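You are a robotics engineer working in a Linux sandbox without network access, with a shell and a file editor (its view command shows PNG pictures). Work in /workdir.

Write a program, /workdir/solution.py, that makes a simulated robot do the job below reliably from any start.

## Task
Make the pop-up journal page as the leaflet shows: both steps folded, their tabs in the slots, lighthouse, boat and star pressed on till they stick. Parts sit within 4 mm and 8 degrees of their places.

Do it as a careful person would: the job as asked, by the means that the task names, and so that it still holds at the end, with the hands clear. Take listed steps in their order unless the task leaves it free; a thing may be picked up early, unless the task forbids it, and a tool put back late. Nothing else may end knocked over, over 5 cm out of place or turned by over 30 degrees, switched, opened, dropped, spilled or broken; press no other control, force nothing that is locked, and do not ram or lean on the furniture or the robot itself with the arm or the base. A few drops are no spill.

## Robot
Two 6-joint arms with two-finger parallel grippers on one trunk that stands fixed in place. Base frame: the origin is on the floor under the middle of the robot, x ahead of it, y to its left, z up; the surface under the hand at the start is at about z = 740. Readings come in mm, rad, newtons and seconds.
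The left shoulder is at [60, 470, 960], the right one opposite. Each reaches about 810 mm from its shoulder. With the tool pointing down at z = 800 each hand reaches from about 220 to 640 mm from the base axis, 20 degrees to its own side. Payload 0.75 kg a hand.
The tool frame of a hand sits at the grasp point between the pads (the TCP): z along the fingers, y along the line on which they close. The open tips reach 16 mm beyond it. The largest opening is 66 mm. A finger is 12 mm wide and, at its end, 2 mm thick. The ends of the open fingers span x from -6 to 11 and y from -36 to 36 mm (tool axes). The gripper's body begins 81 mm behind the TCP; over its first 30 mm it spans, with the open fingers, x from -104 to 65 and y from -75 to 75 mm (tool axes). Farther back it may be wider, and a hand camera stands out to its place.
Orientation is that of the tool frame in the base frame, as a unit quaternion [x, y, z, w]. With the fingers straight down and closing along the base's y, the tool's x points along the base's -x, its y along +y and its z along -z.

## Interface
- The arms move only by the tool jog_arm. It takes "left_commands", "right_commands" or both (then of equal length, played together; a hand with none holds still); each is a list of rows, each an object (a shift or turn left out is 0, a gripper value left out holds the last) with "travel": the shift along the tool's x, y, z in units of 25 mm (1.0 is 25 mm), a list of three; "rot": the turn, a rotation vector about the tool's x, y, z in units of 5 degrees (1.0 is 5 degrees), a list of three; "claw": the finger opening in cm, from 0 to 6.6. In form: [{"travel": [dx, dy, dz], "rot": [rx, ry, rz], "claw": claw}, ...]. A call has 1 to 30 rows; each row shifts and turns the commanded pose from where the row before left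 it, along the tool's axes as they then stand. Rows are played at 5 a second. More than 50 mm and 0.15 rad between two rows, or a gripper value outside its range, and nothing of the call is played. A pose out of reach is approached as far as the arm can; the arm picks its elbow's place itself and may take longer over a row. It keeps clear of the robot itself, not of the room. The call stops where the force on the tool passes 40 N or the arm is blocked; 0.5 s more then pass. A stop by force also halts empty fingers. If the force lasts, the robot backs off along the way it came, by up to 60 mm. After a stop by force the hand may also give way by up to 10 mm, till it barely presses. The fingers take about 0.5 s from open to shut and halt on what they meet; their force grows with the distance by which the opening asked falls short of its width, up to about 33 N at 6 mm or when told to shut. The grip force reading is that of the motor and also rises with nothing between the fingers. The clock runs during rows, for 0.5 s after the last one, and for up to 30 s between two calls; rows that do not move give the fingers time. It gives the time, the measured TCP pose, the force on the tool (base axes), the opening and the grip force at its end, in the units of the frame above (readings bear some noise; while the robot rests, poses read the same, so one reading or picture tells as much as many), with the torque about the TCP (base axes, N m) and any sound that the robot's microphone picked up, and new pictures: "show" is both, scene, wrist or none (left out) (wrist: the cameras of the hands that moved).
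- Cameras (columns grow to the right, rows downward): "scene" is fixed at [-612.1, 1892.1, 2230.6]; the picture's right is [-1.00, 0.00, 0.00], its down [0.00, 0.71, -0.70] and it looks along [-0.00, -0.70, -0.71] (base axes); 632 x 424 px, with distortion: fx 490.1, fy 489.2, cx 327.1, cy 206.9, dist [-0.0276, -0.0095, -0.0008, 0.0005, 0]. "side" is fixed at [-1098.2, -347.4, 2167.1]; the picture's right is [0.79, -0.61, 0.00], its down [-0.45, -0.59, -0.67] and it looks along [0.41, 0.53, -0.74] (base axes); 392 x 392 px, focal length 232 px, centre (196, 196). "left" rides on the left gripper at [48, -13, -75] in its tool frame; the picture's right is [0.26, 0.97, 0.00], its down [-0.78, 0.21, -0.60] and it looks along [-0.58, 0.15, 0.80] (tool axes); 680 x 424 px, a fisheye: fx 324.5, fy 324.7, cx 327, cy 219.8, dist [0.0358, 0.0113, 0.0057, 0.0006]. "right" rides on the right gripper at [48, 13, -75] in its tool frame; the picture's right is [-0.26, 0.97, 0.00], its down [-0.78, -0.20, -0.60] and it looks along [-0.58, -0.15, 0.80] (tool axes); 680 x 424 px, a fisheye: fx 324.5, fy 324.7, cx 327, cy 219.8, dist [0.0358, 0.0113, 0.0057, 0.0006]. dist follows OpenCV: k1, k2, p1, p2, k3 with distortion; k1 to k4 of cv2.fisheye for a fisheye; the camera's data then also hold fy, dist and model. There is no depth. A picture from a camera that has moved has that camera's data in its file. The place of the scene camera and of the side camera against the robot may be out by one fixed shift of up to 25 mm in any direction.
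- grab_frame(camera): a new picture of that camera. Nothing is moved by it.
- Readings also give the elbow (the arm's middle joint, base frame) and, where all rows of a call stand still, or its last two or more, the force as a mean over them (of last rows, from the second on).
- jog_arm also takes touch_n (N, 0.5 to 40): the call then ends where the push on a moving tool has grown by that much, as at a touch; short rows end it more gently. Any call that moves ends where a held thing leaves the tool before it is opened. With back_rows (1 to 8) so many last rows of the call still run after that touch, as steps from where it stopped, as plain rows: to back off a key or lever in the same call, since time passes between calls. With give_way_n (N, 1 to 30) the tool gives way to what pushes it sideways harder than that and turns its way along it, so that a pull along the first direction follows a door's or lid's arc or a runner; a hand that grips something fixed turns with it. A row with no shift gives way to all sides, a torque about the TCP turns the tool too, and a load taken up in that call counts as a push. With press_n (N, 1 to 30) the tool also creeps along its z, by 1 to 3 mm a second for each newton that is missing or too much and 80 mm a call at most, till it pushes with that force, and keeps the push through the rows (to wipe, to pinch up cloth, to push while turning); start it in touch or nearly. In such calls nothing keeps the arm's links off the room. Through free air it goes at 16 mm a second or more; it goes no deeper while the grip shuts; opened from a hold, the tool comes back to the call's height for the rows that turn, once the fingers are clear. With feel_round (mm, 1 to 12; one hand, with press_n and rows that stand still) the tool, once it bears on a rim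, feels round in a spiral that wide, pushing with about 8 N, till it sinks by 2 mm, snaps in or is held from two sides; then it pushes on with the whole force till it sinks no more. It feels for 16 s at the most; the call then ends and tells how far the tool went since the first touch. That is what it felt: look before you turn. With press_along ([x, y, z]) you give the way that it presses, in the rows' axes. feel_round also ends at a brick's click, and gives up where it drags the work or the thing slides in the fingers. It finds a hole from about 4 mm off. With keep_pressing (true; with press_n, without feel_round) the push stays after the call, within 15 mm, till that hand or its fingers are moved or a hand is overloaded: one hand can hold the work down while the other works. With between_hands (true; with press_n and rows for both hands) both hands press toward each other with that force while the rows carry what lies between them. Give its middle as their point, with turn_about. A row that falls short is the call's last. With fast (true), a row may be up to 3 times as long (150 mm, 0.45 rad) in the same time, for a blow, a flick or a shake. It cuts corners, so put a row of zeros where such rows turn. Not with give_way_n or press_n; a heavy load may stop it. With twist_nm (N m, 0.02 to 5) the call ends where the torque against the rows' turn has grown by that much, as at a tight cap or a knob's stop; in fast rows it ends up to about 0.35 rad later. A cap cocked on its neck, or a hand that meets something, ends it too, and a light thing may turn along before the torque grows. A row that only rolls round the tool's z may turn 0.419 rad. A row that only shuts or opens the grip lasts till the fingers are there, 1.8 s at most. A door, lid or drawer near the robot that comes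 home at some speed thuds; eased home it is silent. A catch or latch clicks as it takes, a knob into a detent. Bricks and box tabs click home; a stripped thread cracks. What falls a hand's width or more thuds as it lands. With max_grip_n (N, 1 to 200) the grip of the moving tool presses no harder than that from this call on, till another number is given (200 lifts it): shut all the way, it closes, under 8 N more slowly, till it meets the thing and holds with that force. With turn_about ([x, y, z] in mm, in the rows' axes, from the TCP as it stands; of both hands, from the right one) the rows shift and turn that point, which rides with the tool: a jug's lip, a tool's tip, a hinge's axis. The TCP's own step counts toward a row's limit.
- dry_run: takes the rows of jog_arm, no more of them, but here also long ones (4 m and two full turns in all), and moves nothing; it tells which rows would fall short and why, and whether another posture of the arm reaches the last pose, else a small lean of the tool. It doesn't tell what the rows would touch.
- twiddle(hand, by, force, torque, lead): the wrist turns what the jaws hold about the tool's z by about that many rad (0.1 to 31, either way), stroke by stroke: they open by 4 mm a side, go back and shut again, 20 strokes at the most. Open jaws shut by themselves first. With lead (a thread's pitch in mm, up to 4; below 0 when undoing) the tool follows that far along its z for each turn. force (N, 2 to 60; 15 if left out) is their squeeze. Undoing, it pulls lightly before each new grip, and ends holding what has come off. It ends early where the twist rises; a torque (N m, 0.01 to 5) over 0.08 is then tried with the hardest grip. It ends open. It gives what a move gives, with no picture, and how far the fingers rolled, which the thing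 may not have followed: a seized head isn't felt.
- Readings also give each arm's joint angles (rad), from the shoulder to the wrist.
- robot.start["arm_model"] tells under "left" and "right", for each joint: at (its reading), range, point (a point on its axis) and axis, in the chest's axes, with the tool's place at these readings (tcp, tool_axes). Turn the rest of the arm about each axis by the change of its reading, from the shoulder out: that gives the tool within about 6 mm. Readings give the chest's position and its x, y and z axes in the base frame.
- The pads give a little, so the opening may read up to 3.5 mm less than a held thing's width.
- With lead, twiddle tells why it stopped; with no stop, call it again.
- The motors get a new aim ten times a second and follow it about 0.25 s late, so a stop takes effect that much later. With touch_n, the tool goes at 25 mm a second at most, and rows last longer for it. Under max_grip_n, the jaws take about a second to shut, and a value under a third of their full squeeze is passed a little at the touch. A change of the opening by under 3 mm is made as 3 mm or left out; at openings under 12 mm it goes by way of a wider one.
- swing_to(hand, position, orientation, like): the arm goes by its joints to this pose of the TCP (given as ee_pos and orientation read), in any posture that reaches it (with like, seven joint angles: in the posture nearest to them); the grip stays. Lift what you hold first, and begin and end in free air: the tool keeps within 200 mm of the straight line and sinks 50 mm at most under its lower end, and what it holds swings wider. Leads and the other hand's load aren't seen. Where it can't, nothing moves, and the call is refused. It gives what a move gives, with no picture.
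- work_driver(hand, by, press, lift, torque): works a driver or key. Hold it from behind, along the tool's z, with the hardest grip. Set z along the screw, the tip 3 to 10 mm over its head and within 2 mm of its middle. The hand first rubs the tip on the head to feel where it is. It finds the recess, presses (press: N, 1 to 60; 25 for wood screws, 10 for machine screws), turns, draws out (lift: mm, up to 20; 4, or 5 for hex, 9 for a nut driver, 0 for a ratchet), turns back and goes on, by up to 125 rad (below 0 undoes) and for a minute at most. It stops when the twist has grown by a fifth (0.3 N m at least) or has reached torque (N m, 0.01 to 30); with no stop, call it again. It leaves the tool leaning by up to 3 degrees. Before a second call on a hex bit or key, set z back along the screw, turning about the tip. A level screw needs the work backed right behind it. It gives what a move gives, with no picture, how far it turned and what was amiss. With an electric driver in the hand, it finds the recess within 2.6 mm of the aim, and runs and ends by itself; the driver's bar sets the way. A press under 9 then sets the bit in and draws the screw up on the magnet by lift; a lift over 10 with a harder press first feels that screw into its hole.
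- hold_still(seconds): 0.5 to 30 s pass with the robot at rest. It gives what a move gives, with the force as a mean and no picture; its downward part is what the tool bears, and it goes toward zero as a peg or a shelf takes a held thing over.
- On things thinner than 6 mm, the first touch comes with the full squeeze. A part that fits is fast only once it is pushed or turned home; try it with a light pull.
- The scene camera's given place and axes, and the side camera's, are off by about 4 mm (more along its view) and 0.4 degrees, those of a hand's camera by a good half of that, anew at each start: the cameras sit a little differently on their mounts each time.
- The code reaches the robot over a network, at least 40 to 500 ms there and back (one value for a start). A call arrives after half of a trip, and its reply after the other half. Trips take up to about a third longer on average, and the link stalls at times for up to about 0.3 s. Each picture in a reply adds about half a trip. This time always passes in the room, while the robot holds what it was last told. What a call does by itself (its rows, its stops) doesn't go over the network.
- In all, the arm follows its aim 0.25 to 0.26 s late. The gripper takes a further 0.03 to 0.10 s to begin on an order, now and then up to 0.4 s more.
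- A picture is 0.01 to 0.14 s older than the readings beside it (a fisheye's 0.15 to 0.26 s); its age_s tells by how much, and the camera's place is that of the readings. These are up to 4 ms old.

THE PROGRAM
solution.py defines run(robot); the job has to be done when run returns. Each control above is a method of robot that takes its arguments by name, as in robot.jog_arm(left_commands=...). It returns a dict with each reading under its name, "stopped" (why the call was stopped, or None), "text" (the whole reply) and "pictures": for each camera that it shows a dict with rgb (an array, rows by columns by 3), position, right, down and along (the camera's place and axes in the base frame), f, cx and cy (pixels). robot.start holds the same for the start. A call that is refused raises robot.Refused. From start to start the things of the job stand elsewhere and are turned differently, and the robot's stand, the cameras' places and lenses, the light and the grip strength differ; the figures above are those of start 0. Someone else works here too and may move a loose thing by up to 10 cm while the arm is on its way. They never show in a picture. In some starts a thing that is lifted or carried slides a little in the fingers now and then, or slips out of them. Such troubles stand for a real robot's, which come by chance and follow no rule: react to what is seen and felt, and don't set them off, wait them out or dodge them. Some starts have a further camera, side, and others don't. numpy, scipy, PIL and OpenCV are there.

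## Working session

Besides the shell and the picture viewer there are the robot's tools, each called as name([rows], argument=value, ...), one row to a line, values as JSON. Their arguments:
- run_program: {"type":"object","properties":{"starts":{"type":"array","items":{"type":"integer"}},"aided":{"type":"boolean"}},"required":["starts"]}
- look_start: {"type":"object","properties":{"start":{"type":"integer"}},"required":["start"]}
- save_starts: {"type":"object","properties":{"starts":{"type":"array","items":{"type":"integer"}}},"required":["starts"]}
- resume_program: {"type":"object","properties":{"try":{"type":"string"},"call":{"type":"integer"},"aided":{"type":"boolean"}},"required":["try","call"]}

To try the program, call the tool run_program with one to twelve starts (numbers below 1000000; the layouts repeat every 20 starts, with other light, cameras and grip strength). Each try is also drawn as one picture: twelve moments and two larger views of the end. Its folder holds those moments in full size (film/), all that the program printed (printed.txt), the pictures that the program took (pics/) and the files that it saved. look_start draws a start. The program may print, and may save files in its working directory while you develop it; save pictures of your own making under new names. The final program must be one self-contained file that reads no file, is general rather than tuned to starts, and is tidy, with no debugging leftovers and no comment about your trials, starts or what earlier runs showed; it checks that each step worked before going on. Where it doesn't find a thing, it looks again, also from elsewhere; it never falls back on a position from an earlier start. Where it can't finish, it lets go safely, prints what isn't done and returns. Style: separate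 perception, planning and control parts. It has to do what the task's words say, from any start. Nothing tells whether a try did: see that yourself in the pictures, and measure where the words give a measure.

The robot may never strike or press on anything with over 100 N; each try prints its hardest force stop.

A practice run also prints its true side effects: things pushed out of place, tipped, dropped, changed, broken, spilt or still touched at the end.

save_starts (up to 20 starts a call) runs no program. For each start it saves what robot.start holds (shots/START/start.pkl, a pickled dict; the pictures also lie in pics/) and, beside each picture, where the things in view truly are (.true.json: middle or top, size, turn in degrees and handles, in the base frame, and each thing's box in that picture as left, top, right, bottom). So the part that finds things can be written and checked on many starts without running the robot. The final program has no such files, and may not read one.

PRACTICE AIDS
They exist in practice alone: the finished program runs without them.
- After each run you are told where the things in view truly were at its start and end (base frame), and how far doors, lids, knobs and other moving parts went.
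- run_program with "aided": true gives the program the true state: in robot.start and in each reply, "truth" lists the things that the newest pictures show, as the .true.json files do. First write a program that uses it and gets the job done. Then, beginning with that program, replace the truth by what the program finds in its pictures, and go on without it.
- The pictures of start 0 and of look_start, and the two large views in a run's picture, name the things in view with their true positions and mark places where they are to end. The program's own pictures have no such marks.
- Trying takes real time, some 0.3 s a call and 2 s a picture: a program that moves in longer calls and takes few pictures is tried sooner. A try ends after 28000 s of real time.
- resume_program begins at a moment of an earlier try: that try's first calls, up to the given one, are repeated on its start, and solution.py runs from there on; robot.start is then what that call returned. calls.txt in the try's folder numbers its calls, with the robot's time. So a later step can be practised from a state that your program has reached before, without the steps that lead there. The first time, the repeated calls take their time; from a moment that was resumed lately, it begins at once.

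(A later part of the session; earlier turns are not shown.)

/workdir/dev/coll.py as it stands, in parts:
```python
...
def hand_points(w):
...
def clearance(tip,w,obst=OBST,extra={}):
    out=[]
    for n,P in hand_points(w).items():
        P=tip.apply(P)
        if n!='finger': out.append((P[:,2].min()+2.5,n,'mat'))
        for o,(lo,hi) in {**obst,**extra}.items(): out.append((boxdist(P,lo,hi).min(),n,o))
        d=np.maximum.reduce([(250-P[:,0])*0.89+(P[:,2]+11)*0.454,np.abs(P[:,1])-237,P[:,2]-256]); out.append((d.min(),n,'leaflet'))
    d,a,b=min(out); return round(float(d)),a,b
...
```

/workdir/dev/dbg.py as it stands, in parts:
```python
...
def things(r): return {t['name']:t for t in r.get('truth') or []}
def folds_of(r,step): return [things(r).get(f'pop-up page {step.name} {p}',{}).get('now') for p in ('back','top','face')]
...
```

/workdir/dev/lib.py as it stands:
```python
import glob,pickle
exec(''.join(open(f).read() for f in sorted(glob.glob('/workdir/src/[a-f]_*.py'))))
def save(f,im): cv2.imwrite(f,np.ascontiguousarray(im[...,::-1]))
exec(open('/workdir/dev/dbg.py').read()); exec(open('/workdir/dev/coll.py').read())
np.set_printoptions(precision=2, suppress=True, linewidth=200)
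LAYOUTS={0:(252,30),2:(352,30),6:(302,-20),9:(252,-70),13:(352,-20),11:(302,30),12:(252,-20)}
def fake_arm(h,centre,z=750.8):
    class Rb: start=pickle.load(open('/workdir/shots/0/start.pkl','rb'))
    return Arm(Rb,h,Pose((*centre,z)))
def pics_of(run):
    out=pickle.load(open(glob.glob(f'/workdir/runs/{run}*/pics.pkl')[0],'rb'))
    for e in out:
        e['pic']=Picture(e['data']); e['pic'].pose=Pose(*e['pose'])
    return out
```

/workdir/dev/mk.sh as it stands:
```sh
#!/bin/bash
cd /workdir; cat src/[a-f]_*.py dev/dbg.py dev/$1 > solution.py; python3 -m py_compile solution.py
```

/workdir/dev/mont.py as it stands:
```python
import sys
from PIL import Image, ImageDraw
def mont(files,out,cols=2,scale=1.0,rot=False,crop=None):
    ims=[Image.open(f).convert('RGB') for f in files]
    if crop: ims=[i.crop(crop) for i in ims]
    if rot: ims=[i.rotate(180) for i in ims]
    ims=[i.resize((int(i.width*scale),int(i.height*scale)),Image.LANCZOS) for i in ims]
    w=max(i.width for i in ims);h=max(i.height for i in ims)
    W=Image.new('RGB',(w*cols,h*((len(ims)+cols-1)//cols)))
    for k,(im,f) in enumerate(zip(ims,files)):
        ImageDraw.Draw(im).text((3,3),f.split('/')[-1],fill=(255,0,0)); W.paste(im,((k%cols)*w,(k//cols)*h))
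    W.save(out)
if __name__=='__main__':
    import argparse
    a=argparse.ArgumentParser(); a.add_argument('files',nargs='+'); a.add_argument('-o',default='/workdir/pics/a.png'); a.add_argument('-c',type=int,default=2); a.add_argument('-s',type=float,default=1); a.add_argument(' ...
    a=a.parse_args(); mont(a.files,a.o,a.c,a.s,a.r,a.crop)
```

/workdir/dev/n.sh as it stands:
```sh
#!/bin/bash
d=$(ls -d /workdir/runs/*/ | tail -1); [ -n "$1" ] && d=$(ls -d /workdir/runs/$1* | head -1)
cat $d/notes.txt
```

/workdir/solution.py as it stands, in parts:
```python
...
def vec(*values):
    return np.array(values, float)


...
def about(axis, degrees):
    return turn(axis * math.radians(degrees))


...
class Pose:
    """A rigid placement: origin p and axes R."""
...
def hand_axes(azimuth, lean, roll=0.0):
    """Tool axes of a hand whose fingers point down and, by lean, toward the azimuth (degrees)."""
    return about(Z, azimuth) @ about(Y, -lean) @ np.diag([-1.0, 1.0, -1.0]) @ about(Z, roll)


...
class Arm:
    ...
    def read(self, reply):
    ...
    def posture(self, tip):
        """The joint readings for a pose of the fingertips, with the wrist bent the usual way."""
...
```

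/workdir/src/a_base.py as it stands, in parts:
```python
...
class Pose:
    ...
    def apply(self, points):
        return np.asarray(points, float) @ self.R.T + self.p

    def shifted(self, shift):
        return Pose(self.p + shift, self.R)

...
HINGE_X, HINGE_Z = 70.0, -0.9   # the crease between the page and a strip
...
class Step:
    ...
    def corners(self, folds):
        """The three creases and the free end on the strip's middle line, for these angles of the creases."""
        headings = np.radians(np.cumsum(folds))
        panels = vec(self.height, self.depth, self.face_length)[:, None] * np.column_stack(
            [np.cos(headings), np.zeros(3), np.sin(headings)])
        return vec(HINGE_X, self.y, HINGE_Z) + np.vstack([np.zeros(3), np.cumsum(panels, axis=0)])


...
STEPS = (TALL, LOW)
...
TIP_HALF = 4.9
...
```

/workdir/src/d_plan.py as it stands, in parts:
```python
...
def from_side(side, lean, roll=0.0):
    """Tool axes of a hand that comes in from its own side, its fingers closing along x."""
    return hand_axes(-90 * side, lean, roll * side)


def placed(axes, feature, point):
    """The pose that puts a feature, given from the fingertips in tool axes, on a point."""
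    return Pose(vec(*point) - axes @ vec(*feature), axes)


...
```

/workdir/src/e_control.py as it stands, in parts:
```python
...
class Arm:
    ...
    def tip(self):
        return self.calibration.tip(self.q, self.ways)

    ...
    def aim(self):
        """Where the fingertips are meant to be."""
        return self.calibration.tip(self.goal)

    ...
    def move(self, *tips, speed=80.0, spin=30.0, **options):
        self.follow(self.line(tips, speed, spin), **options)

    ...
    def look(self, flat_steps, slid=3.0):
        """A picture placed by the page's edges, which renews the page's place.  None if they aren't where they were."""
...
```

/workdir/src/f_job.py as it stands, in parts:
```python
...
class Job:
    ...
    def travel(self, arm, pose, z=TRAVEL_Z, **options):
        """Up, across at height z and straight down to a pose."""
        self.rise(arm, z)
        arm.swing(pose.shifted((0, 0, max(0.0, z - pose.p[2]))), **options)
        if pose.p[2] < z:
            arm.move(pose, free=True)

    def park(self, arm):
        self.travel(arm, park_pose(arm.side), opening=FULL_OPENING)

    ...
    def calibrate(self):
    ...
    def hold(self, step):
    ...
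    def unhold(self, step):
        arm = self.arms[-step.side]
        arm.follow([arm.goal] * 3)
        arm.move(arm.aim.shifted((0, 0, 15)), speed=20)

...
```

```bash
cd /workdir && dev/n.sh | sed -n '/checkpoint calibrate/,$p' | cut -c1-170
```

```text
checkpoint calibrate 24
#25 hold:70 r [17 -52 164] m [-1.2 -0.6 -0.8] w 66.0 pg252,30,0 [0 0 0] tab [213 -0.7]
#26 hold:70 r [20 -50 72] m [1 1.7 -0.9] w 66.0 pg252,30,0 [0 0 0] tab [213 -0.7]
#27 hold:71 r [20 -50 72] m [0.9 1.5 -1.1] w 66.0 pg252,30,0 [0 0 0] tab [213 -0.7]
 look 276 page moved [0.7 -0.2 -0.5] [-0.2] fit off [-0 -0 -0] [0 -0 -0]
#28 hold:72 r [20 -50 11] m [1.1 1.3 0.7] w 0.0 pg252,30,0 [0 0 0] tab [213 -0.7]
#29 hold:73 r [17 -53 9] m [-2.1 -1.8 -2.1] w 0.0 pg252,30,0 [0 0 0] tab [213 -0.7]
#30 hold:73 r [18 -52 11] m [-0.3 -0.5 -0.3] w 0.0 pg252,30,0 [0 0 0] tab [213 -0.7]
#31 hold:74 r [19 -50 4] m [0.8 1.5 1.3] w 0.0 pg252,30,0 [0 0 0] tab [213 -0.7]
#32 hold:75 r [20 -50 3] m [0.9 1.4 0.1] w 0.0 pg252,30,0 [0 0 0] tab [213 -0.7]
checkpoint hold.tall 32
#33 raise_strip:84 l [138 67 166] m [-2.9 -2.5 1.2] w 66.0 pg252,30,0 [0 0 0] tab [213 -0.7]
#34 raise_strip:84 l [136 68 69] m [-4.6 -1.3 -0.5] w 66.0 pg252,30,0 [0 0 0] tab [213 -0.7]
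#35 raise_strip:85 l [136 68 68] m [-4.4 -0.7 -1.4] w 66.0 pg252,30,0 [0 0 0] tab [213 -0.7]
#36 raise_strip:85 l [136 69 68] m [-4.4 -0.6 -1.5] w 66.0 pg252,30,0 [0 0 0] tab [213 -0.7]
 look 189 page moved [1.1 0.5 -0.2] [0.1] fit off [-0 0 -0.1] [-0 -0 -0]
#37 raise_strip:88 l [191 69 15] m [2.9 -0.1 1 ] w 66.0 pg252,30,0 [0 0 0] tab [213 -0.7]
#38 raise_strip:89 l [188 68 13] m [-0.1 -0.9 -1 ] w 66.0 pg252,30,0 [0 0 0] tab [213 -0.7]
#39 raise_strip:89 l [187 69 13] m [-0.9 -0.4 -1.5] w 66.0 pg252,30,0 [0 0 0] tab [213 -0.7]
#40 raise_strip:89 l [188 70 14] m [0.1 0.8 -0.6] w 66.0 pg252,30,0 [0 0 0] tab [213 -0.7]
#41 raise_strip:90 l [188 69 8] m [1.3 0.2 0.2] w 65.6 pg252,30,0 [0 0 0] tab [213 -0.7]
#42 raise_strip:91 l [181 68 9] m [1.1 -1 0.7] w 66.0 pg252,30,0 [0 0 0] tab [213 -0.7]
#43 raise_strip:93 l [179 69 17] m [-1.1 0.3 -0.4] w 66.0 pg251,30,1 [2 2 1] tab [212.7 7.7]
#44 raise_strip:95 l [177 70 34] m [0.9 0.5 0.6] w 66.0 pg251,30,1 [6 6 3] tab [210.3 25.1]
#45 raise_strip:95 l [174 70 41] m [1.7 0.7 1.6] w 66.0 pg251,30,1 [7 8 5] tab [208.2 32.9]
#46 raise_strip:97 l [193 70 39] m [0.5 1.3 -0.8] w 66.0 pg251,30,1 [0 0 0] tab [213 -0.8]
#47 raise_strip:88 l [190 70 15] m [1.9 1.3 0.2] w 66.0 pg251,30,1 [0 0 0] tab [213 -0.8]
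#48 raise_strip:89 l [186 71 13] m [-1.3 1.5 -1.5] w 66.0 pg251,30,1 [0 0 0] tab [213 -0.8]
#49 raise_strip:89 l [187 69 14] m [-0.3 0.1 0.1] w 66.0 pg251,30,1 [0 0 0] tab [213 -0.8]
#50 raise_strip:90 l [187 69 8] m [0.1 -0.4 0.5] w 66.0 pg251,30,1 [0 0 0] tab [213 -0.8]
#51 raise_strip:91 l [179 67 9] m [-0.9 -1.8 0.9] w 66.0 pg251,30,1 [0 0 0] tab [213 -0.8]
#52 raise_strip:93 l [176 69 22] m [-2.8 0 -2.2] w 66.0 pg250,30,1 [3 3 2] tab [212.3 12.6]
#53 raise_strip:95 l [168 67 51] m [-2.7 -2.6 -0.9] w 66.0 pg250,30,1 [0 0 1] tab [213 0.2]
#54 raise_strip:95 l [142 68 91] m [-2.3 -1.6 -0.3] w 66.0 pg250,30,1 [0 0 1] tab [213 0.2]
#55 raise_strip:95 l [95 67 124] m [-2.6 -1.9 0.2] w 66.0 pg250,30,1 [0 0 1] tab [213 0.2]
#56 raise_strip:98 l [81 68 117] m [-0.7 -2.3 1.2] w 16.0 pg250,30,1 [0 0 1] tab [213 0.2]
#57 raise_strip:99 l [81 68 116] m [-0.4 -2.4 0.9] w 0.0 pg250,30,1 [0 0 1] tab [213 0.2]
#58 raise_strip:100 l [81 67 117] m [-0.3 -2.7 1.1] w 0.0 pg250,30,1 [0 0 1] tab [213 0.2]
checkpoint raise_strip.tall 58
#59 crease:105 l [128 70 46] m [-1.4 0.2 -0.3] w 0.0 pg250,30,1 [0 0 1] tab [213 0.2]
#60 crease:105 l [100 68 64] m [-3.2 -2.1 -2.5] w 0.0 pg250,30,1 [0 0 1] tab [213 0.2]
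#61 crease:105 l [80 69 59] m [-2.1 -1.3 -0.5] w 0.0 pg250,30,1 [0 0 1] tab [213 0.2]
#62 crease:107 l [81 68 59] m [-1.7 -1.7 0 ] w 49.6 pg250,30,1 [0 0 1] tab [213 0.2]
#63 crease:108 l [49 70 98] m [-1.8 0.2 -0.2] w 49.6 pg251,30,1 [0 0 1] tab [213 0.2]
checkpoint crease.tall 63
#64 push_over:112 l [135 68 127] m [0.4 1.6 1.9] w 0.0 pg251,30,1 [0 0 1] tab [213 0.2]
#65 push_over:113 l [137 67 23] m [2.1 1.3 -1.5] w 0.0 pg251,30,1 [0 0 1] tab [213 0.2]
#66 push_over:114 l [39 64 32] m [-2.6 -2 1.2] w 0.0 pg251,30,1 [0 0 1] tab [213 0.2]
#67 push_over:115 l [99 63 41] m [-1.2 -2.6 -0.8] w 0.0 pg251,30,1 [0 0 1] tab [213 0.2]
#68 push_over:116 l [110 64 111] m [-0.4 -2.2 -1 ] w 66.0 pg251,30,1 [0 0 1] tab [213 0.2]
checkpoint push_over.tall 68
#69 tuck_in:120 r [20 -49 3] m [1.1 2 0 ] w 0.0 pg251,30,1 [0 0 1] tab [213 0.2]
#70 tuck_in:120 r [20 -49 3] m [1.1 2 0 ] w 0.0 pg251,30,1 [0 0 1] tab [213 0.2]
#71 tuck_in:122 l [97 66 9] m [-3.1 0.3 -0.9] w 66.0 pg251,30,1 [0 0 1] tab [213 0.2]
#72 tuck_in:125 l [96 64 68] m [0.3 -1.8 1.3] w 66.0 pg251,30,1 [0 0 1] tab [213 0.2]
#73 tuck_in:125 l [95 64 53] m [-0.8 -2 1.3] w 66.0 pg251,30,1 [0 0 1] tab [213 0.2]
#74 tuck_in:125 l [94 65 43] m [0.1 -1.1 1.4] w 66.0 pg251,30,1 [0 0 1] tab [213 0.2]
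#75 tuck_in:125 l [45 65 34] m [-0.7 -1.5 0.5] w 66.0 pg251,30,1 [0 0 1] tab [213 0.2]
#76 tuck_in:125 l [40 64 29] m [-0.2 -1.7 0.5] w 66.0 pg251,30,1 [0 0 1] tab [213 0.2]
#77 tuck_in:125 l [38 64 22] m [-0.2 -1.6 0 ] w 66.0 pg251,30,1 [0 0 1] tab [213 0.2]
#78 tuck_in:125 l [37 65 16] m [-1.4 -1.2 -0 ] w 66.0 pg251,30,1 [0 0 1] tab [213 0.2]
#79 tuck_in:127 l [50 66 32] m [0.6 -0 1.1] w 41.6 pg251,30,1 [0 0 1] tab [213 0.2]
#80 tuck_in:128 l [50 66 20] m [0 0.2 -0.1] w 41.6 pg251,30,1 [0 0 1] tab [213 0.2]
#81 tuck_in:130 l [52 65 20] m [1.5 -1.1 1.3] w 41.6 pg251,30,1 [0 0 1] tab [213 0.2]
#82 tuck_in:130 l [53 64 20] m [1.9 -2.2 2 ] w 41.6 pg251,30,1 [0 0 1] tab [213 0.2]
#83 tuck_in:130 l [54 64 20] m [1.7 -1.5 2.3] w 41.6 pg251,30,1 [0 0 1] tab [213 0.2]
#84 tuck_in:130 l [54 65 19] m [1.3 -1.4 2.5] w 41.6 pg251,30,1 [0 0 1] tab [213 0.2]
#85 tuck_in:130 l [55 65 17] m [1.4 -1.3 1.5] w 41.6 pg251,30,1 [0 0 1] tab [213 0.2]
#86 tuck_in:130 l [56 64 17] m [1.3 -1.7 2.4] w 41.6 pg251,30,1 [0 0 1] tab [213 0.2]
#87 tuck_in:130 l [56 64 15] m [0.6 -1.8 2.1] w 41.6 pg251,30,1 [0 0 1] tab [213 0.2]
#88 tuck_in:130 l [57 65 14] m [1.1 -1.5 1.8] w 41.6 pg251,30,1 [0 0 1] tab [213 0.2]
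#89 tuck_in:134 l [58 63 15] m [2.3 -3.1 2.6] w 65.6 pg251,30,1 [0 0 1] tab [213 0.2]
#90 tuck_in:135 l [59 66 104] m [2.6 0.3 2.2] w 65.6 pg251,30,1 [0 0 1] tab [213 0.2]
checkpoint tuck_in.tall 90
#91 unhold:79 r [20 -49 3] m [1.2 2.1 0.4] w 0.0 pg251,30,1 [0 0 1] tab [213 0.2]
#92 unhold:80 r [17 -53 18] m [-1.9 -1.8 -0.2] w 0.0 pg251,30,1 [0 0 1] tab [213 0.2]
checkpoint unhold.tall 92
#93 hold:70 l [58 67 168] m [1.8 1.4 2.7] w 65.6 pg251,30,1 [0 0 0] tab [199 -0.9]
#94 hold:70 l [9 84 167] m [-0.1 -0.2 2.1] w 65.6 pg251,30,1 [0 0 0] tab [199 -0.9]
#95 hold:70 l [10 83 72] m [1.6 -0.8 -1.2] w 65.6 pg251,30,1 [0 0 0] tab [199 -0.9]
#96 hold:71 l [10 84 71] m [1.4 -0.7 -1.4] w 65.6 pg251,30,1 [0 0 0] tab [199 -0.9]
 look 188 page moved [-0.1 1.3 -0.2] [1.6] fit off [-0 0.1 -0 ] [-0 -0 0]
#97 hold:72 l [7 85 10] m [-1.2 0.8 -0.7] w 0.0 pg251,30,1 [0 0 0] tab [199 -0.9]
#98 hold:73 l [7 84 11] m [-1.4 0.1 0.1] w 0.0 pg251,30,1 [0 0 0] tab [199 -0.9]
#99 hold:73 l [10 85 12] m [1 0.4 0.9] w 0.0 pg251,30,1 [0 0 0] tab [199 -0.9]
#100 hold:73 l [7 84 10] m [-1.5 -0.5 -0.4] w 0.0 pg251,30,1 [0 0 0] tab [199 -0.9]
#101 hold:73 l [9 84 11] m [0 -0.3 -0.2] w 0.0 pg251,30,1 [0 0 0] tab [199 -0.9]
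#102 hold:74 l [10 83 3] m [1.2 -1.2 0.6] w 0.0 pg251,30,1 [0 0 0] tab [199 -0.9]
#103 hold:75 l [11 82 3] m [2.3 -2 0.1] w 0.0 pg251,30,1 [0 0 0] tab [199 -0.9]
checkpoint hold.low 103
#104 raise_strip:84 r [18 -51 165] m [-1 -0 -0.4] w 0.0 pg251,30,1 [0 0 0] tab [199 -0.9]
#105 raise_strip:84 r [129 -65 167] m [2.2 -0 1.8] w 66.0 pg251,30,1 [0 0 0] tab [199 -0.9]
#106 raise_strip:84 r [127 -66 71] m [0.4 -0.5 1.5] w 66.0 pg251,30,1 [0 0 0] tab [199 -0.9]
#107 raise_strip:85 r [127 -66 71] m [0.4 -0.6 1.4] w 66.0 pg251,30,1 [0 0 0] tab [199 -0.9]
 look 109 page moved [-1 0.1 0.4] [1.4] fit off [0.2 -0.1 -0.3] [0 0 0.1]
#108 raise_strip:88 r [174 -65 15] m [0.2 0.1 0.6] w 66.0 pg251,30,1 [0 0 0] tab [199 -0.9]
#109 raise_strip:90 r [173 -66 8] m [0 -1 0.1] w 65.6 pg251,30,1 [0 0 0] tab [199 -0.9]
#110 raise_strip:91 r [165 -66 8] m [-0.2 -0.9 0.3] w 66.0 pg250,30,1 [0 0 0] tab [199 -0.9]
#111 raise_strip:93 r [163 -68 12] m [-2.6 -2.8 -3.2] w 66.0 pg249,30,0 [1 1 0] tab [198.9 3.2]
#112 raise_strip:95 r [152 -60 29] m [-10.5 4.8 -1.7] w 66.0 pg249,30,0 [0 1 0] tab [199 1.7]
#113 raise_strip:95 r [151 -62 34] m [-9 3.1 -2.5] w 66.0 pg249,30,0 [0 1 0] tab [199 1.7]
#114 raise_strip:97 r [178 -66 35] m [-2.3 -0.8 -1 ] w 66.0 pg250,30,0 [0 1 0] tab [199 1.7]
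#115 raise_strip:88 r [173 -65 12] m [-0.4 0.3 -2.2] w 66.0 pg250,30,0 [0 1 0] tab [199 1.7]
#116 raise_strip:89 r [173 -65 13] m [-0.6 -0 -1 ] w 66.0 pg250,30,0 [0 1 0] tab [199 1.7]
#117 raise_strip:89 r [173 -66 15] m [-1.1 -0.5 0.3] w 66.0 pg250,30,0 [0 1 0] tab [199 1.7]
#118 raise_strip:90 r [173 -65 8] m [0 0.1 0.3] w 66.0 pg250,30,0 [0 1 0] tab [199 1.7]
#119 raise_strip:91 r [163 -65 8] m [-2.9 0.6 0.2] w 66.0 pg249,30,0 [0 1 0] tab [199 1.7]
#120 raise_strip:93 r [161 -66 20] m [-4.1 -0.7 -1.5] w 66.0 pg249,30,0 [4 4 0] tab [198 14.1]
#121 raise_strip:95 r [154 -64 49] m [-3.4 0.9 1.4] w 66.0 pg249,30,0 [12 10 3] tab [190.6 43.3]
#122 raise_strip:95 r [132 -65 86] m [-1.2 0.6 1.8] w 66.0 pg249,30,0 [29 14 6] tab [167.2 82 ]
#123 raise_strip:95 r [85 -64 113] m [-5 1.2 0.4] w 66.0 pg249,30,0 [58 11 5] tab [119.6 117.3]
#124 raise_strip:98 r [78 -64 105] m [-0.7 -0 1.8] w 15.6 pg249,29,0 [76 9 4] tab [85.2 126.7]
#125 raise_strip:99 r [78 -64 104] m [-0.7 0.3 1.2] w 0.8 pg249,29,0 [74 10 20] tab [75.9 125.2]
#126 raise_strip:100 r [78 -64 104] m [-0.6 0.4 1.2] w 0.8 pg249,29,0 [74 10 20] tab [75.7 125.2]
checkpoint raise_strip.low 126
#127 crease:105 r [139 -64 40] m [-1.2 -0.2 -0.1] w 0.8 pg250,29,0 [18 3 121] tab [123.9 53.4]
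#128 crease:105 r [111 -64 79] m [8.1 -0.1 10.9] w 0.8 pg250,29,0 [47 6 88] tab [96 93.1]
#129 crease:105 r [68 -63 63] m [-2.3 0.6 3.4] w 0.8 pg250,29,0 [10 112 8] tab [55.8 80 ]
#130 crease:107 r [66 -63 63] m [-3.4 1 3 ] w 50.0 pg250,29,0 [27 70 37] tab [69.3 95.7]
#131 crease:108 r [36 -65 100] m [-2.8 -0.7 1.4] w 50.0 pg250,29,0 [33 55 38] tab [80.5 103.3]
checkpoint crease.low 131
#132 push_over:112 r [115 -60 119] m [-2.8 -0.2 0.9] w 0.0 pg250,29,0 [33 55 38] tab [80.5 103.3]
#133 push_over:113 r [118 -59 18] m [0.6 0.6 0.2] w 0.0 pg250,29,0 [34 63 38] tab [67.1 99.6]
#134 push_over:114 r [53 -59 25] m [3.6 0.6 2 ] w 0.0 pg250,29,0 [126 56 38] tab [-34.1 3.6]
#135 push_over:115 r [100 -61 31] m [0.2 -1 0.6] w 0.0 pg250,29,0 [65 56 38] tab [23.8 92.8]
#136 push_over:116 r [111 -61 102] m [0.8 -0.7 0.8] w 65.6 pg250,29,0 [65 55 38] tab [24.3 93.2]
checkpoint push_over.low 136
#137 tuck_in:120 l [12 80 3] m [3.2 -3.8 0.1] w 0.0 pg250,29,0 [65 55 38] tab [24.3 93.2]
#138 tuck_in:120 l [12 80 3] m [3.2 -3.8 0.1] w 0.0 pg250,29,0 [65 55 38] tab [24.3 93.2]
#139 tuck_in:122 r [64 -59 103] m [0.1 1.3 0.8] w 65.6 pg250,29,0 [65 55 38] tab [24.3 93.2]
#140 tuck_in:125 r [58 -59 55] m [-2.5 1.4 1.8] w 65.6 pg250,29,0 [59 85 62] tab [12.4 44.9]
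#141 tuck_in:125 r [57 -58 39] m [-3 1.7 0.5] w 66.0 pg250,29,0 [58 98 69] tab [15.1 24 ]
#142 tuck_in:125 r [56 -58 30] m [-1.9 1.6 -0.4] w 66.0 pg250,29,0 [60 105 69] tab [16 13.9]
#143 tuck_in:125 r [45 -58 24] m [-0.6 2 -0.4] w 65.6 pg250,29,0 [76 98 63] tab [6.3 8.8]
#144 tuck_in:125 r [38 -59 19] m [-1.6 1.3 -1.4] w 66.0 pg250,29,0 [86 92 61] tab [0.8 4.5]
#145 tuck_in:125 r [37 -58 16] m [-0.9 1.9 0.2] w 65.6 pg250,29,0 [89 92 61] tab [0.5 2.1]
#146 tuck_in:125 r [37 -58 13] m [-1.4 1.9 1.9] w 66.0 pg250,29,0 [89 93 60] tab [0.6 0.3]
#147 tuck_in:127 r [43 -61 22] m [0.8 -0.7 -0.4] w 56.4 pg250,29,0 [86 83 93] tab [16.4 8.2]
#148 tuck_in:128 r [44 -60 13] m [1 -0.3 0.7] w 56.0 pg250,29,0 [84 95 84] tab [17 -0.8] click
#149 tuck_in:130 r [43 -60 11] m [0 0.4 0.2] w 56.4 pg250,29,0 [84 95 84] tab [17 -0.9]
#150 tuck_in:134 r [44 -59 11] m [0.8 1 0.5] w 66.0 pg250,29,0 [84 95 84] tab [17 -0.9]
#151 tuck_in:135 r [45 -60 101] m [1.5 0.3 0.2] w 66.0 pg250,29,0 [84 95 84] tab [17 -0.9]
checkpoint tuck_in.low 151
#152 unhold:79 l [12 80 3] m [3.4 -4 0.3] w 0.0 pg250,29,0 [84 95 84] tab [17 -0.9]
#153 unhold:80 l [9 84 17] m [-0.1 0.1 -0.5] w 0.0 pg250,29,0 [84 95 84] tab [17 -0.9]
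checkpoint unhold.low 153
```

```bash
cd /workdir && cat > dev/g3.py <<'EOF'
def body(robot):
    job=Job(robot); job.calibrate(); res=[]
    for step in STEPS:
        job.hold(step); arm=job.arms[step.side]; end=step.flat_end; WATCH[0]=step
        def fp(x,z,lean,tilt): return placed(from_side(step.side,lean,-tilt),(TIP_HALF,step.side*33,0),(x,step.y+step.side*(step.half_width-10),z))
        job.travel(arm,fp(end-40,60,36,20),opening=66); arm.look(job.flat)
        for lean,tilt in((36,20),(36,8),(22,8),(22,0)):
            row=[]
            for push in(0.6,1.2,2,3):
              try:
                P=lambda x,z: fp(x,z,lean,tilt)
                def tipxz(): return arm.tip.apply((TIP_HALF,step.side*33,0))[[0,2]]
                arm.move(P(end+7,25),P(end+7,4),free=True)
                arm.move(P(end+6,-2.5),speed=10,push=(0,0,-3))
                arm.move(P(end-1,-2.5),speed=10,push=(-1.5,0,-2))
                x0,z0=tipxz()
                out=[]
                def S(f): e=step.corners(f)[3]; return P(x0+e[0]-end,z0+e[2]-HINGE_Z)
                arm.move(S((0,0,0)),push=(-push,0,-1))
                for f in((1,1.5,1.5),(2,4,4),(4,8,7)):
                    arm.move(S(f),speed=10,push=(-push,0,0)); t=folds_of(arm.reply,step)
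                    e=step.corners(t)[3]; x,z=tipxz(); out.append((x-x0-e[0]+end,z-z0-e[2]+HINGE_Z))
                row.append('%.1f,%.1f:'%(x0-end,z0)+' '.join('%.1f/%.1f'%o for o in out)+' %d'%things(arm.reply)['pop-up page']['centre'][0])
                arm.move(arm.aim.shifted((15,0,0)),speed=30)
              except Trouble as e: row.append(str(e)[-20:])
            res.append(f'{step.name[0]} {lean} {tilt} '+' | '.join(row))
            arm.move(fp(end-40,60,36,20),free=True); arm.look(job.flat)
        job.unhold(step); job.park(arm); job.park(arm.partner)
    open('res.txt','w').write('\n'.join(res)+'\n')
EOF
dev/mk.sh g3.py
```

```text
(no output)
```

run_program(starts=[1,6], aided=true)

```text
start 1: the program ran to its end; ended at 313 s after 185 calls; force stops 0; side effects: popup page is still touched; picture: runs/034_start1/film.png
truly, at the start (base frame, mm): gummed lighthouse cutout middle [302.0, 250.0, 796.0], turned -90.0 degrees; gummed boat cutout middle [300.0, -190.0, 783.0], turned -90.0 degrees; gummed paper star middle [400.0, 250.0, 779.0], turned -90.0 degrees; pop-up page low step back middle [341.0, -22.0, 750.0], turned to 0.1 degrees (shut 90.0, open 0.0); pop-up page middle [252.0, 30.0, 750.0], turned -90.0 degrees; pop-up page low step top middle [386.0, -22.0, 750.0], turned to 0.0 degrees (shut 90.0, open 0.0); pop-up project board middle [330.0, 30.0, 759.0], turned -90.0 degrees; pop-up page tall step back middle [348.0, 88.0, 750.0], turned to 0.1 degrees (shut 90.0, open 0.0); pop-up page low step face middle [431.0, -22.0, 750.0], turned to 0.0 degrees (shut 90.0, open 0.0); pop-up page tall step top middle [393.0, 88.0, 750.0], turned to 0.0 degrees (shut 90.0, open 0.0); pop-up page tall step face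 middle [438.0, 88.0, 750.0], turned to 0.0 degrees (shut 90.0, open 0.0); cotton cloth middle [498.0, 569.0, 759.0], its own corners [[569.0, 681.0, 755.0], [473.0, 645.0, 741.0], [364.0, 637.0, 741.0], [544.0, 463.0, 741.0]], 31% lying open; pop-up leaflet middle [605.0, 30.0, 873.0], turned -90.0 degrees
truly, at the end (base frame, mm): gummed lighthouse cutout middle [303.0, 251.0, 796.0], turned -90.0 degrees; gummed boat cutout middle [300.0, -189.0, 783.0], turned -90.0 degrees; gummed paper star middle [400.0, 251.0, 779.0], turned -90.0 degrees; pop-up page middle [242.0, 28.0, 750.0], turned -83.0 degrees; pop-up page tall step back middle [331.0, 97.0, 750.0], turned to 0.0 degrees (shut 90.0, open 0.0); pop-up project board middle [330.0, 31.0, 759.0], turned -90.0 degrees; pop-up page tall step top middle [375.0, 103.0, 750.0], turned to -0.0 degrees (shut 90.0, open 0.0); pop-up page low step back middle [337.0, -13.0, 750.0], turned to 0.0 degrees (shut 90.0, open 0.0); pop-up page tall step face middle [419.0, 108.0, 750.0], turned to -0.0 degrees (shut 90.0, open 0.0); pop-up page low step top middle [382.0, -7.0, 750.0], turned to 0.0 degrees (shut 90.0, open 0.0); pop-up page low step face middle [426.0, -2.0, 750.0], turned to 0.0 degrees (shut 90.0, open 0.0); pop-up leaflet middle [605.0, 30.0, 873.0], turned -90.0 degrees
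truly, parts that move: pop-up page low step back turns from 90 (shut) to 0 (open) degrees: 0.1 at the start, 0 to 0.1 on the way, 0 at the end; pop-up page low step top turns from 90 (shut) to 0 (open) degrees: 0 at the start, 0 to 0 on the way, 0 at the end; pop-up page tall step back turns from 90 (shut) to 0 (open) degrees: 0.1 at the start, 0 to 6.8 on the way, 0 at the end; pop-up page low step face turns from 90 (shut) to 0 (open) degrees: 0 at the start, 0 to 0 on the way, 0 at the end; pop-up page tall step top turns from 90 (shut) to 0 (open) degrees: 0 at the start, -0.4 to 9.1 on the way, -0 at the end; pop-up page tall step face turns from 90 (shut) to 0 (open) degrees: 0 at the start, 0 to 6.7 on the way, -0 at the end
Trouble("the left arm was stopped: row 2 (row 2: the arm would meet the robot's body; short by 4.0 mm and 0.017 rad)")

start 6: the program ran to its end; ended at 615 s after 330 calls; force stops 0; side effects: none; picture: runs/034_start6/film.png
truly, at the start (base frame, mm): gummed lighthouse cutout middle [352.0, 200.0, 796.0], turned -90.0 degrees; gummed boat cutout middle [350.0, -240.0, 783.0], turned -90.0 degrees; gummed paper star middle [450.0, 200.0, 779.0], turned -90.0 degrees; pop-up page low step back middle [391.0, -72.0, 750.0], turned to 0.1 degrees (shut 90.0, open 0.0); pop-up page middle [302.0, -20.0, 750.0], turned -90.0 degrees; pop-up page low step top middle [436.0, -72.0, 750.0], turned to 0.0 degrees (shut 90.0, open 0.0); pop-up project board middle [380.0, -20.0, 759.0], turned -90.0 degrees; pop-up page tall step back middle [398.0, 38.0, 750.0], turned to 0.1 degrees (shut 90.0, open 0.0); pop-up page low step face middle [481.0, -72.0, 750.0], turned to 0.0 degrees (shut 90.0, open 0.0); pop-up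 page tall step top middle [443.0, 38.0, 750.0], turned to 0.0 degrees (shut 90.0, open 0.0); pop-up page tall step face middle [488.0, 38.0, 750.0], turned to 0.0 degrees (shut 90.0, open 0.0); pop-up leaflet middle [655.0, -20.0, 873.0], turned -90.0 degrees
truly, at the end (base frame, mm): gummed lighthouse cutout middle [354.0, 200.0, 796.0], turned -90.0 degrees; gummed boat cutout middle [351.0, -240.0, 783.0], turned -90.0 degrees; gummed paper star middle [451.0, 200.0, 779.0], turned -90.0 degrees; pop-up page low step back middle [370.0, -75.0, 750.0], turned to -0.0 degrees (shut 90.0, open 0.0); pop-up page tall step back middle [378.0, 35.0, 750.0], turned to -0.0 degrees (shut 90.0, open 0.0); pop-up page low step top middle [415.0, -75.0, 750.0], turned to -0.0 degrees (shut 90.0, open 0.0); pop-up page tall step top middle [423.0, 35.0, 750.0], turned to -0.0 degrees (shut 90.0, open 0.0); pop-up page low step face middle [459.0, -76.0, 750.0], turned to 0.0 degrees (shut 90.0, open 0.0); cotton cloth middle [548.0, 519.0, 759.0], its own corners [[619.0, 631.0, 755.0], [523.0, 595.0, 741.0], [414.0, 587.0, 741.0], [594.0, 413.0, 741.0]], 31% lying open; pop-up page tall step face middle [467.0, 34.0, 750.0], turned to 0.0 degrees (shut 90.0, open 0.0); pop-up page middle [281.0, -22.0, 750.0], turned -91.0 degrees; pop-up project board middle [381.0, -20.0, 759.0], turned -90.0 degrees
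truly, parts that move: pop-up page low step back turns from 90 (shut) to 0 (open) degrees: 0.1 at the start, 0 to 7.7 on the way, -0 at the end; pop-up page low step top turns from 90 (shut) to 0 (open) degrees: 0 at the start, -0.1 to 7.4 on the way, -0 at the end; pop-up page tall step back turns from 90 (shut) to 0 (open) degrees: 0.1 at the start, 0 to 6.8 on the way, -0 at the end; pop-up page low step face turns from 90 (shut) to 0 (open) degrees: 0 at the start, 0 to 2.6 on the way, 0 at the end; pop-up page tall step top turns from 90 (shut) to 0 (open) degrees: 0 at the start, -0.3 to 10 on the way, -0 at the end; pop-up page tall step face turns from 90 (shut) to 0 (open) degrees: 0 at the start, 0 to 8.6 on the way, 0 at the end
```

```bash
cd /workdir && for d in $(ls -d runs/* | tail -2); do echo $d; cat $d/res.txt || tail -12 $d/notes.txt; done
```

```text
runs/034_start1
 arm.follow([arm.goal] * 3, push=(0, 0, -10))
 ~~~~~~~~~~^^^^^^^^^^^^^^^^^^^^^^^^^^^^^^^^^^
 File "solution.py", line 774, in follow
 self.play(commands + commands[-1:], openings, **options)
 ~~~~~~~~~^^^^^^^^^^^^^^^^^^^^^^^^^^^^^^^^^^^^^^^^^^^^^^^
 File "solution.py", line 1015, in play
 try: _play(a,commands,openings,**o)
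 ~~~~~^^^^^^^^^^^^^^^^^^^^^^^^^
 File "solution.py", line 752, in play
 raise Trouble(f"the {self.hand} arm was stopped: {reason}")
<run_path>.Trouble: the left arm was stopped: row 2 (row 2: the arm would meet the robot's body; short by 4.0 mm and 0.017 rad)

runs/034_start6
t 36 20 0.3,-0.8:0.0/-0.0 -0.1/-0.1 -0.3/-0.3 302 | -0.2,-0.8:-0.8/-0.8 -1.4/-0.9 -1.1/-1.0 301 | -1.3,-1.0:-2.1/-0.5 -2.2/-0.6 -1.9/-0.6 301 | -2.2,-1.0:-4.1/-0.1 -4.2/-0.1 -4.0/-0.2 299
t 36 8 -0.1,-1.3:-0.0/0.7 -6.1/7.5 -7.8/21.9 299 | -0.1,-1.1:-1.5/-3.1 -1.1/-3.2 -0.7/-3.4 299 | -1.8,-1.5:-3.0/-0.5 -2.8/-0.6 -2.6/-0.8 297 | -2.7,-1.4:-4.1/-0.1 -4.1/-0.4 -3.8/-0.2 296
t 22 8 -0.4,-1.7:-0.7/2.2 -3.3/10.2 -5.8/23.8 296 | -0.4,-1.7:0.0/-2.1 -0.0/-2.0 0.2/-2.1 296 | -0.4,-1.6:-0.6/-0.5 -0.9/-0.6 -0.6/-0.7 296 | -1.6,-1.6:-4.0/-0.5 -3.9/-0.1 -3.8/-0.7 294
t 22 0 0.0,0.0:-0.6/4.5 -3.1/11.7 -4.6/27.0 294 | 0.3,-0.0:-3.3/3.2 -8.3/11.9 -10.5/26.1 294 | 0.1,0.1:-9.1/3.0 -12.6/12.4 -14.6/26.9 294 | -0.9,0.2:-18.9/2.0 -18.7/11.0 -20.7/25.8 294
l 36 20 0.5,-0.9:-2.0/2.8 -3.4/8.8 -5.1/21.8 294 | -0.1,-0.9:-1.3/0.0 -1.6/-0.1 -9.8/22.1 293 | -1.7,-0.9:-3.1/-0.7 -2.8/-0.8 -2.9/-0.8 292 | -2.3,-0.8:-4.4/-0.8 -4.9/-0.6 -5.0/-0.8 290
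l 36 8 -0.7,-1.2:-1.1/-0.9 -4.0/9.2 -5.9/21.1 289 | -1.8,-1.4:-1.2/-2.6 -1.1/-2.4 -1.2/-2.4 289 | -3.0,-1.4:-1.7/-0.7 -2.0/-0.8 -2.1/-0.7 287 | -3.1,-1.4:-4.0/-0.6 -4.6/-0.6 -5.0/-0.8 286
l 22 8 -0.4,-2.0:-0.8/2.2 -3.9/9.1 -6.0/20.8 286 | -0.5,-1.9:-0.7/0.2 -2.4/-0.2 -8.3/21.3 284 | -2.9,-1.8:-3.5/-2.5 -3.4/-2.6 -3.1/-2.4 283 | -1.1,-2.0:-7.6/0.4 -15.4/4.4 -16.0/17.8 281
l 22 0 0.1,-0.1:-1.6/4.6 -2.0/13.3 -4.6/25.5 281 | 0.9,0.2:-2.8/3.8 -5.7/10.5 -7.3/23.6 281 | 1.3,-0.0:-6.6/2.2 -10.1/8.4 -11.8/22.9 281 | -1.8,-0.1:-16.6/0.4 -17.8/7.0 -18.9/19.8 281cat: runs/034_start1/res.txt: No such file or directory
```

```bash
cd /workdir && ls runs/033_start0/*.png runs/026_start0/*.png runs/028_start0/*.png | xargs -n1 basename | tr '\n' ' '; python3 dev/mont.py runs/033_start0/p005.png runs/033_start0/p016.png runs/033_start0/p018.png runs/033_start0/p138.png -c 2
```

```text
film.png p01.png p02.png p03.png p04.png p05.png p06.png p07.png p08.png p09.png p10.png p11.png p12.png p13.png p14.png p15.png p16.png p17.png p18.png p19.png p20.png film.png p01.png p02.png p03.png p04.png p05.png p06.png p07.png p08.png p09.png film.png p005.png p007.png p009.png p011.png p015.png p018.png p020.png p022.png p027.png p036.png p070.png p096.png p107.png p138.png Traceback (most recent call last):
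  File "/workdir/dev/mont.py", line 16, in <module>
    a=a.parse_args(); mont(a.files,a.o,a.c,a.s,a.r,a.crop)
                      ~~~~^^^^^^^^^^^^^^^^^^^^^^^^^^^^^^^^
  File "/workdir/dev/mont.py", line 4, in mont
    ims=[Image.open(f).convert('RGB') for f in files]
         ~~~~~~~~~~^^^
    fp = builtins.open(filename, "rb")
FileNotFoundError: [Errno 2] No such file or directory: 'runs/033_start0/p016.png'
```

```bash
cd /workdir && python3 dev/mont.py runs/033_start0/p005.png runs/033_start0/p018.png runs/033_start0/p138.png $(ls runs/026_start0/p*.png | tail -1) -c 2
```

```text
(no output)
```

View /workdir/pics/a.png

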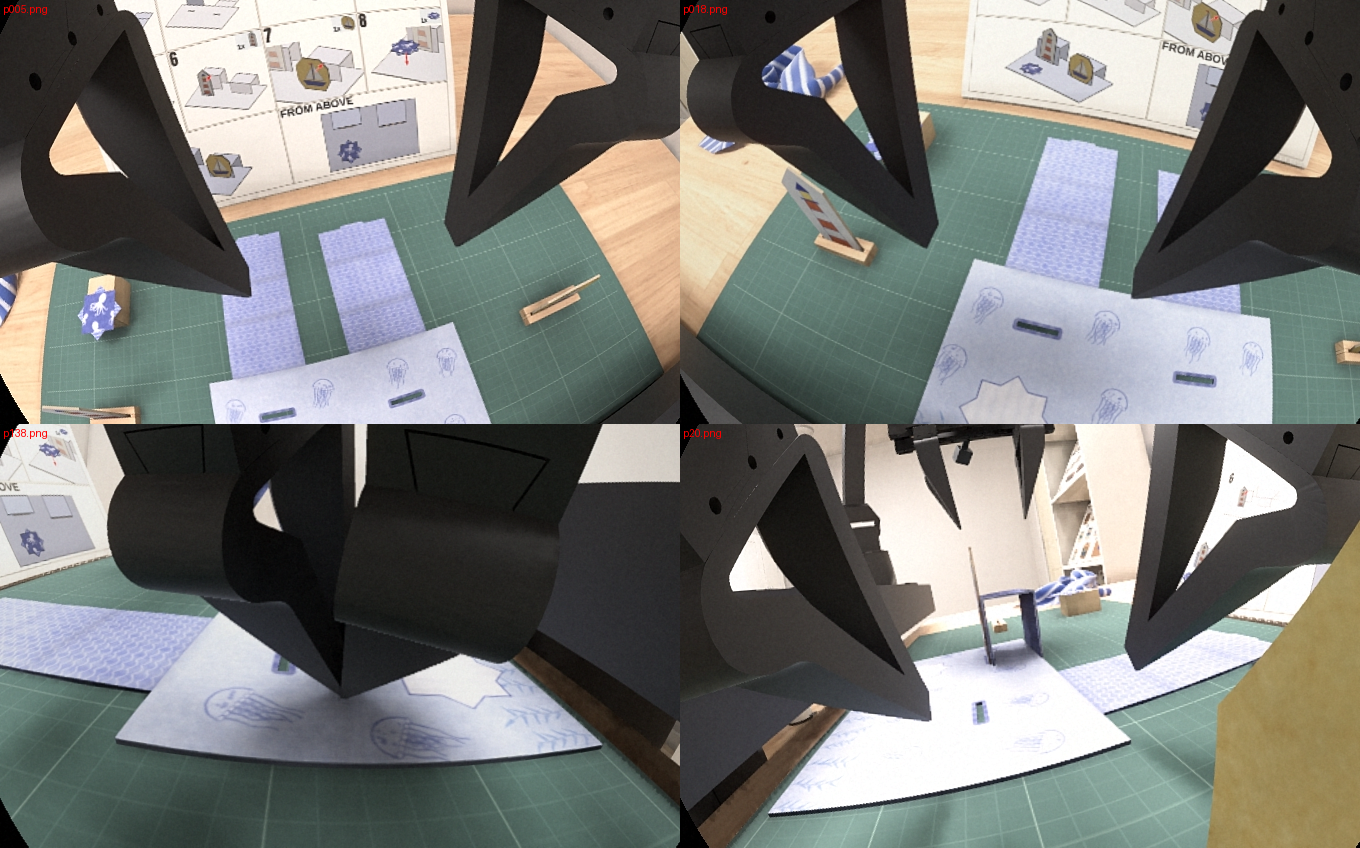

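```bash
cd /workdir && cat > dev/t13.py <<'EOF'
exec(open('/workdir/dev/lib.py').read())
OB={'lh':((28.5,37,0),(31,79,94)),'tall':((31,24,0),(71,92,53)),'low':((17,-88,0),(71,-16,39)),'boat':((14.5,-86,0),(17,-18,68)),'block':((135,200,-3),(190,240,28))}
for name,R in [('az%d l%d r%d'%a,hand_axes(*a)) for a in((0,-15,0),(0,0,0),(0,-8,0),(-112,0,-90),(-112,15,-90),(-112,25,-90),(-125,20,-90),(-125,25,0),(-135,25,0),(-135,20,-90),(-112,0,90),(-112,15,90))]:
    row=[clearance(Pose((-30+dx,62+dy,1.2),R),0,OB) for dx,dy in((0,0),(13,0),(-13,0),(0,13),(0,-13))]
    P=Pose((0,0,0),R).apply(np.vstack([v for k,v in hand_points(0).items()]))
    print(name,*['%d%s'%(r[0],r[1][0]) for r in row],'back',P[:,0].min().round(),P[P[:,0].argmin(),2].round(),[ '%.2f'%q[2] if (q:=fake_arm('left',c).posture(Pose((-30,62,0),R))) is not None else '-' for c in LAYOUTS.values()])
for az in(-100,-112,-122):
  for p,w,y,z in((43,0,44,40),(43,12,52,8),(70,28,55,1),(91,32,58,0),(91,44,64,0)):
    R=hand_axes(az,90-p,-90); d=-about(Z,az)@X
    print(az,p,clearance(placed(R,(0,w/2,0),vec(-30,62,z)+d*(y-29)),w,OB),end=' ')
  print()
EOF
python3 dev/t13.py; grep -h "star\|press" runs/032_start2/notes.txt; sed -n '/^def body/,$p' runs/024_start0/solution.py; cut -c1-220 runs/024_start0/notes.txt | tail -32
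```

```text
az0 l-15 r0 3r -1f 2b 3r 3r back -37.0 98.0 ['1.72', '1.42', '1.36', '1.23', '1.17', '1.59', '1.50']
az0 l0 r0 16r 4r 18b 16r 16r back -61.0 110.0 ['1.84', '1.60', '1.51', '1.36', '1.37', '1.73', '1.62']
az0 l-8 r0 3r 1r 8b 3r 3r back -49.0 93.0 ['1.78', '1.51', '1.43', '1.29', '1.27', '1.66', '1.56']
az-112 l0 r-90 6r 0r 17b 11r 2r back -66.0 110.0 ['1.83', '1.60', '1.51', '1.35', '1.37', '1.73', '1.61']
az-112 l15 r-90 7r 0r 9b 11r 2r back -57.0 89.0 ['1.99', '1.73', '1.68', '1.58', '1.54', '1.88', '1.80']
az-112 l25 r-90 6r -1r 8b 11r 2r back -52.0 88.0 ['2.08', '1.80', '1.78', '1.70', '1.63', '1.95', '1.90']
az-125 l20 r-90 -1r -1f 4b 5r -1r back -47.0 88.0 ['1.98', '1.69', '1.66', '1.57', '1.50', '1.85', '1.79']
az-125 l25 r0 0r -1r 0r 0r 0r back -61.0 101.0 ['2.01', '1.72', '1.70', '1.62', '1.54', '1.88', '1.83']
az-135 l25 r0 0r -2f 0r 0r -1c back -60.0 148.0 ['1.95', '1.65', '1.63', '1.55', '1.46', '1.81', '1.76']
az-135 l20 r-90 -1r -4f -1r -1r -1f back -45.0 112.0 ['1.92', '1.63', '1.60', '1.51', '1.43', '1.79', '1.73']
az-112 l0 r90 -1c -1c 6c -1c 1c back -117.0 160.0 ['1.86', '1.63', '1.53', '1.38', '1.40', '1.76', '1.64']
az-112 l15 r90 -1c -1c 0c 0c -1c back -106.0 113.0 ['2.02', '1.77', '1.71', '1.61', '1.57', '1.90', '1.82']
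-100 43 (30, 'finger', 'lh') -100 43 (23, 'rail', 'mat') -100 70 (13, 'rail', 'lh') -100 91 (13, 'rail', 'lh') -100 91 (13, 'rail', 'lh') 
-112 43 (20, 'finger', 'lh') -112 43 (17, 'finger', 'lh') -112 70 (6, 'rail', 'lh') -112 91 (6, 'rail', 'lh') -112 91 (6, 'rail', 'lh') 
-122 43 (14, 'finger', 'lh') -122 43 (8, 'finger', 'lh') -122 70 (-1, 'rail', 'lh') -122 91 (2, 'rail', 'lh') -122 91 (2, 'rail', 'lh') 
left star-105 16/25 ot's body 12.0 q5=0.37 | 16/25 ot's body 12.0 q5=0.39 | 16/25 ot's body 11.0 q5=0.41 | ok q5=0.59 | ok q5=0.61
left star-115 21/24 ot's body 2.0 q5=0.46 | 21/24 ot's body 2.0 q5=0.50 | 21/24 ot's body 2.0 q5=0.54 | ok q5=0.69 | ok q5=0.73
left press ok q5=0.89 | ok q5=0.96 | ok q5=1.04 | ok q5=1.08 | ok q5=1.17
def body(robot):
    arms=restore('021_start0','before',robot); L,R=arms['left'],arms['right']
    def st(tag): sst(L,tag); note('       ',part(L,LH),L.force)
    def at(x,tilt,z=0.8,y=62): return placed(about(Y,tilt)@hand_pose((0,0,0),-90,10).R,hand_pose((0,0,0),-90,10).R.T@vec(0,0,-71),(x,y,z))
    L.move(at(28,-3,2),speed=20,free=True); L.settle(); st('near')
    L.move(at(28,-3,0),speed=10,push=(0,0,-1)); st('stand')
    L.grip(12); st('open'); shot(R)
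    checkpoint('open',robot,arms)
    for dz,f in ((-3,-2),(-6,-3),(-9,-4),(-12,-5),(-14,-6)):
        L.move(at(28,-3,dz),speed=10,push=(0,0,f)); st('shear')
    shot(R)
    L.move(at(28,-3,-10),speed=10); st('ease')
    L.grip(24); st('wider'); shot(R)
    checkpoint('sheared',robot,arms)
near p01 #305 l [24.8 62.3 72.3] miss [0.5 0.3 -0.6] w 0.8 29.6 [86.4, 92.9, 87.2] tab [32. -1.4] [253.0, 33.0, 750.0] 
  ([277.0, 90.0, 798.0], -90.0, 93, [751.0, 846.0]) [1.8 -2.9 -1.2]
stand p02 #307 l [24.7 62.3 72.1] miss [0.4 0.3 1.2] w 0.8 28.7 [86.4, 92.9, 87.2] tab [32. -1.4] [253.0, 33.0, 750.0] 
  ([277.0, 90.0, 798.0], -91.0, 93, [751.0, 845.0]) [0.8 1.4 6.3]
open p03 #309 l [24.2 62.6 71.9] miss [-0.1 0.6 1. ] w 12.0 0.0 [86.4, 92.9, 87.2] tab [32. -1.4] [253.0, 33.0, 750.0] 
  ([281.0, 90.0, 798.0], -85.0, 91, [751.0, 845.0]) [-0.2 0.1 0.3]
 p04 #310 r tip [29.5 -18.3 4.1] miss [4.5 3.1 0.8] F [-0.1 0. 11.5] w 66.0 [[86.4, 92.9, 87.2], [-0.0, 0.0, 0.0]]
checkpoint open 310
shear p05 #312 l [22.5 64.7 65.4] miss [-1.8 2.7 -2.5] w 12.0 0.1 [86.3, 92.9, 87.2] tab [32. -1.4] [253.0, 33.0, 750.0] 
  ([274.0, 89.0, 797.0], -87.0, 100, [751.0, 844.0]) [0.7 0.6 1.7]
shear p06 #314 l [21.1 64.9 62.6] miss [-3.2 2.8 -2.3] w 12.0 0.0 [86.3, 92.9, 87.2] tab [32. -1.4] [253.0, 33.0, 750.0] 
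  ([273.0, 89.0, 797.0], -87.0, 101, [751.0, 844.0]) [0.4 -0.5 1. ]
shear p07 #316 l [19.8 67. 57.1] miss [-4.4 5. -4.8] w 12.0 0.1 [86.3, 92.9, 87.2] tab [32. -1.4] [253.0, 33.0, 750.0] 
  ([272.0, 89.0, 797.0], -87.0, 102, [751.0, 843.0]) [-0.7 0.6 1.4]
shear p08 #318 l [20.4 66.4 54.2] miss [-3.9 4.4 -4.7] w 12.0 0.1 [86.3, 92.9, 87.2] tab [32. -1.4] [253.0, 33.0, 750.0] 
  ([272.0, 89.0, 797.0], -87.0, 102, [751.0, 843.0]) [0.1 -0.7 0.9]
shear p09 #320 l [19.3 66.6 52. ] miss [-4.9 4.6 -4.9] w 12.0 0.1 [86.3, 92.9, 87.2] tab [32. -1.4] [253.0, 33.0, 750.0] 
  ([271.0, 89.0, 797.0], -87.0, 103, [751.0, 843.0]) [0.1 2.3 3.4]
 p10 #321 r tip [29.5 -18.3 4.1] miss [4.5 3.1 0.8] F [0.1 -0.5 11.5] w 66.0 [[86.3, 92.9, 87.2], [-0.0, 0.0, 0.0]]
ease p11 #323 l [22.4 63.1 61.5] miss [-1.9 1.1 0.6] w 12.0 0.1 [86.3, 92.9, 87.1] tab [31.9 -1.4] [253.0, 33.0, 750.0] 
  ([273.0, 89.0, 797.0], -87.0, 100, [751.0, 844.0]) [-1. -0.2 -2.7]
wider p12 #325 l [23.3 63. 62.3] miss [-1. 1. 1.4] w 24.0 0.0 [86.3, 92.9, 87.1] tab [31.9 -1.4] [253.0, 33.0, 750.0] 
  ([271.0, 89.0, 797.0], -87.0, 104, [751.0, 843.0]) [0.8 0.4 -2. ]
 p13 #326 r tip [29.5 -18.3 4.1] miss [4.5 3.1 0.8] F [-0.1 -0.3 11.8] w 66.0 [[86.3, 92.9, 87.1], [-0.0, 0.0, 0.0]]
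checkpoint sheared 326
```

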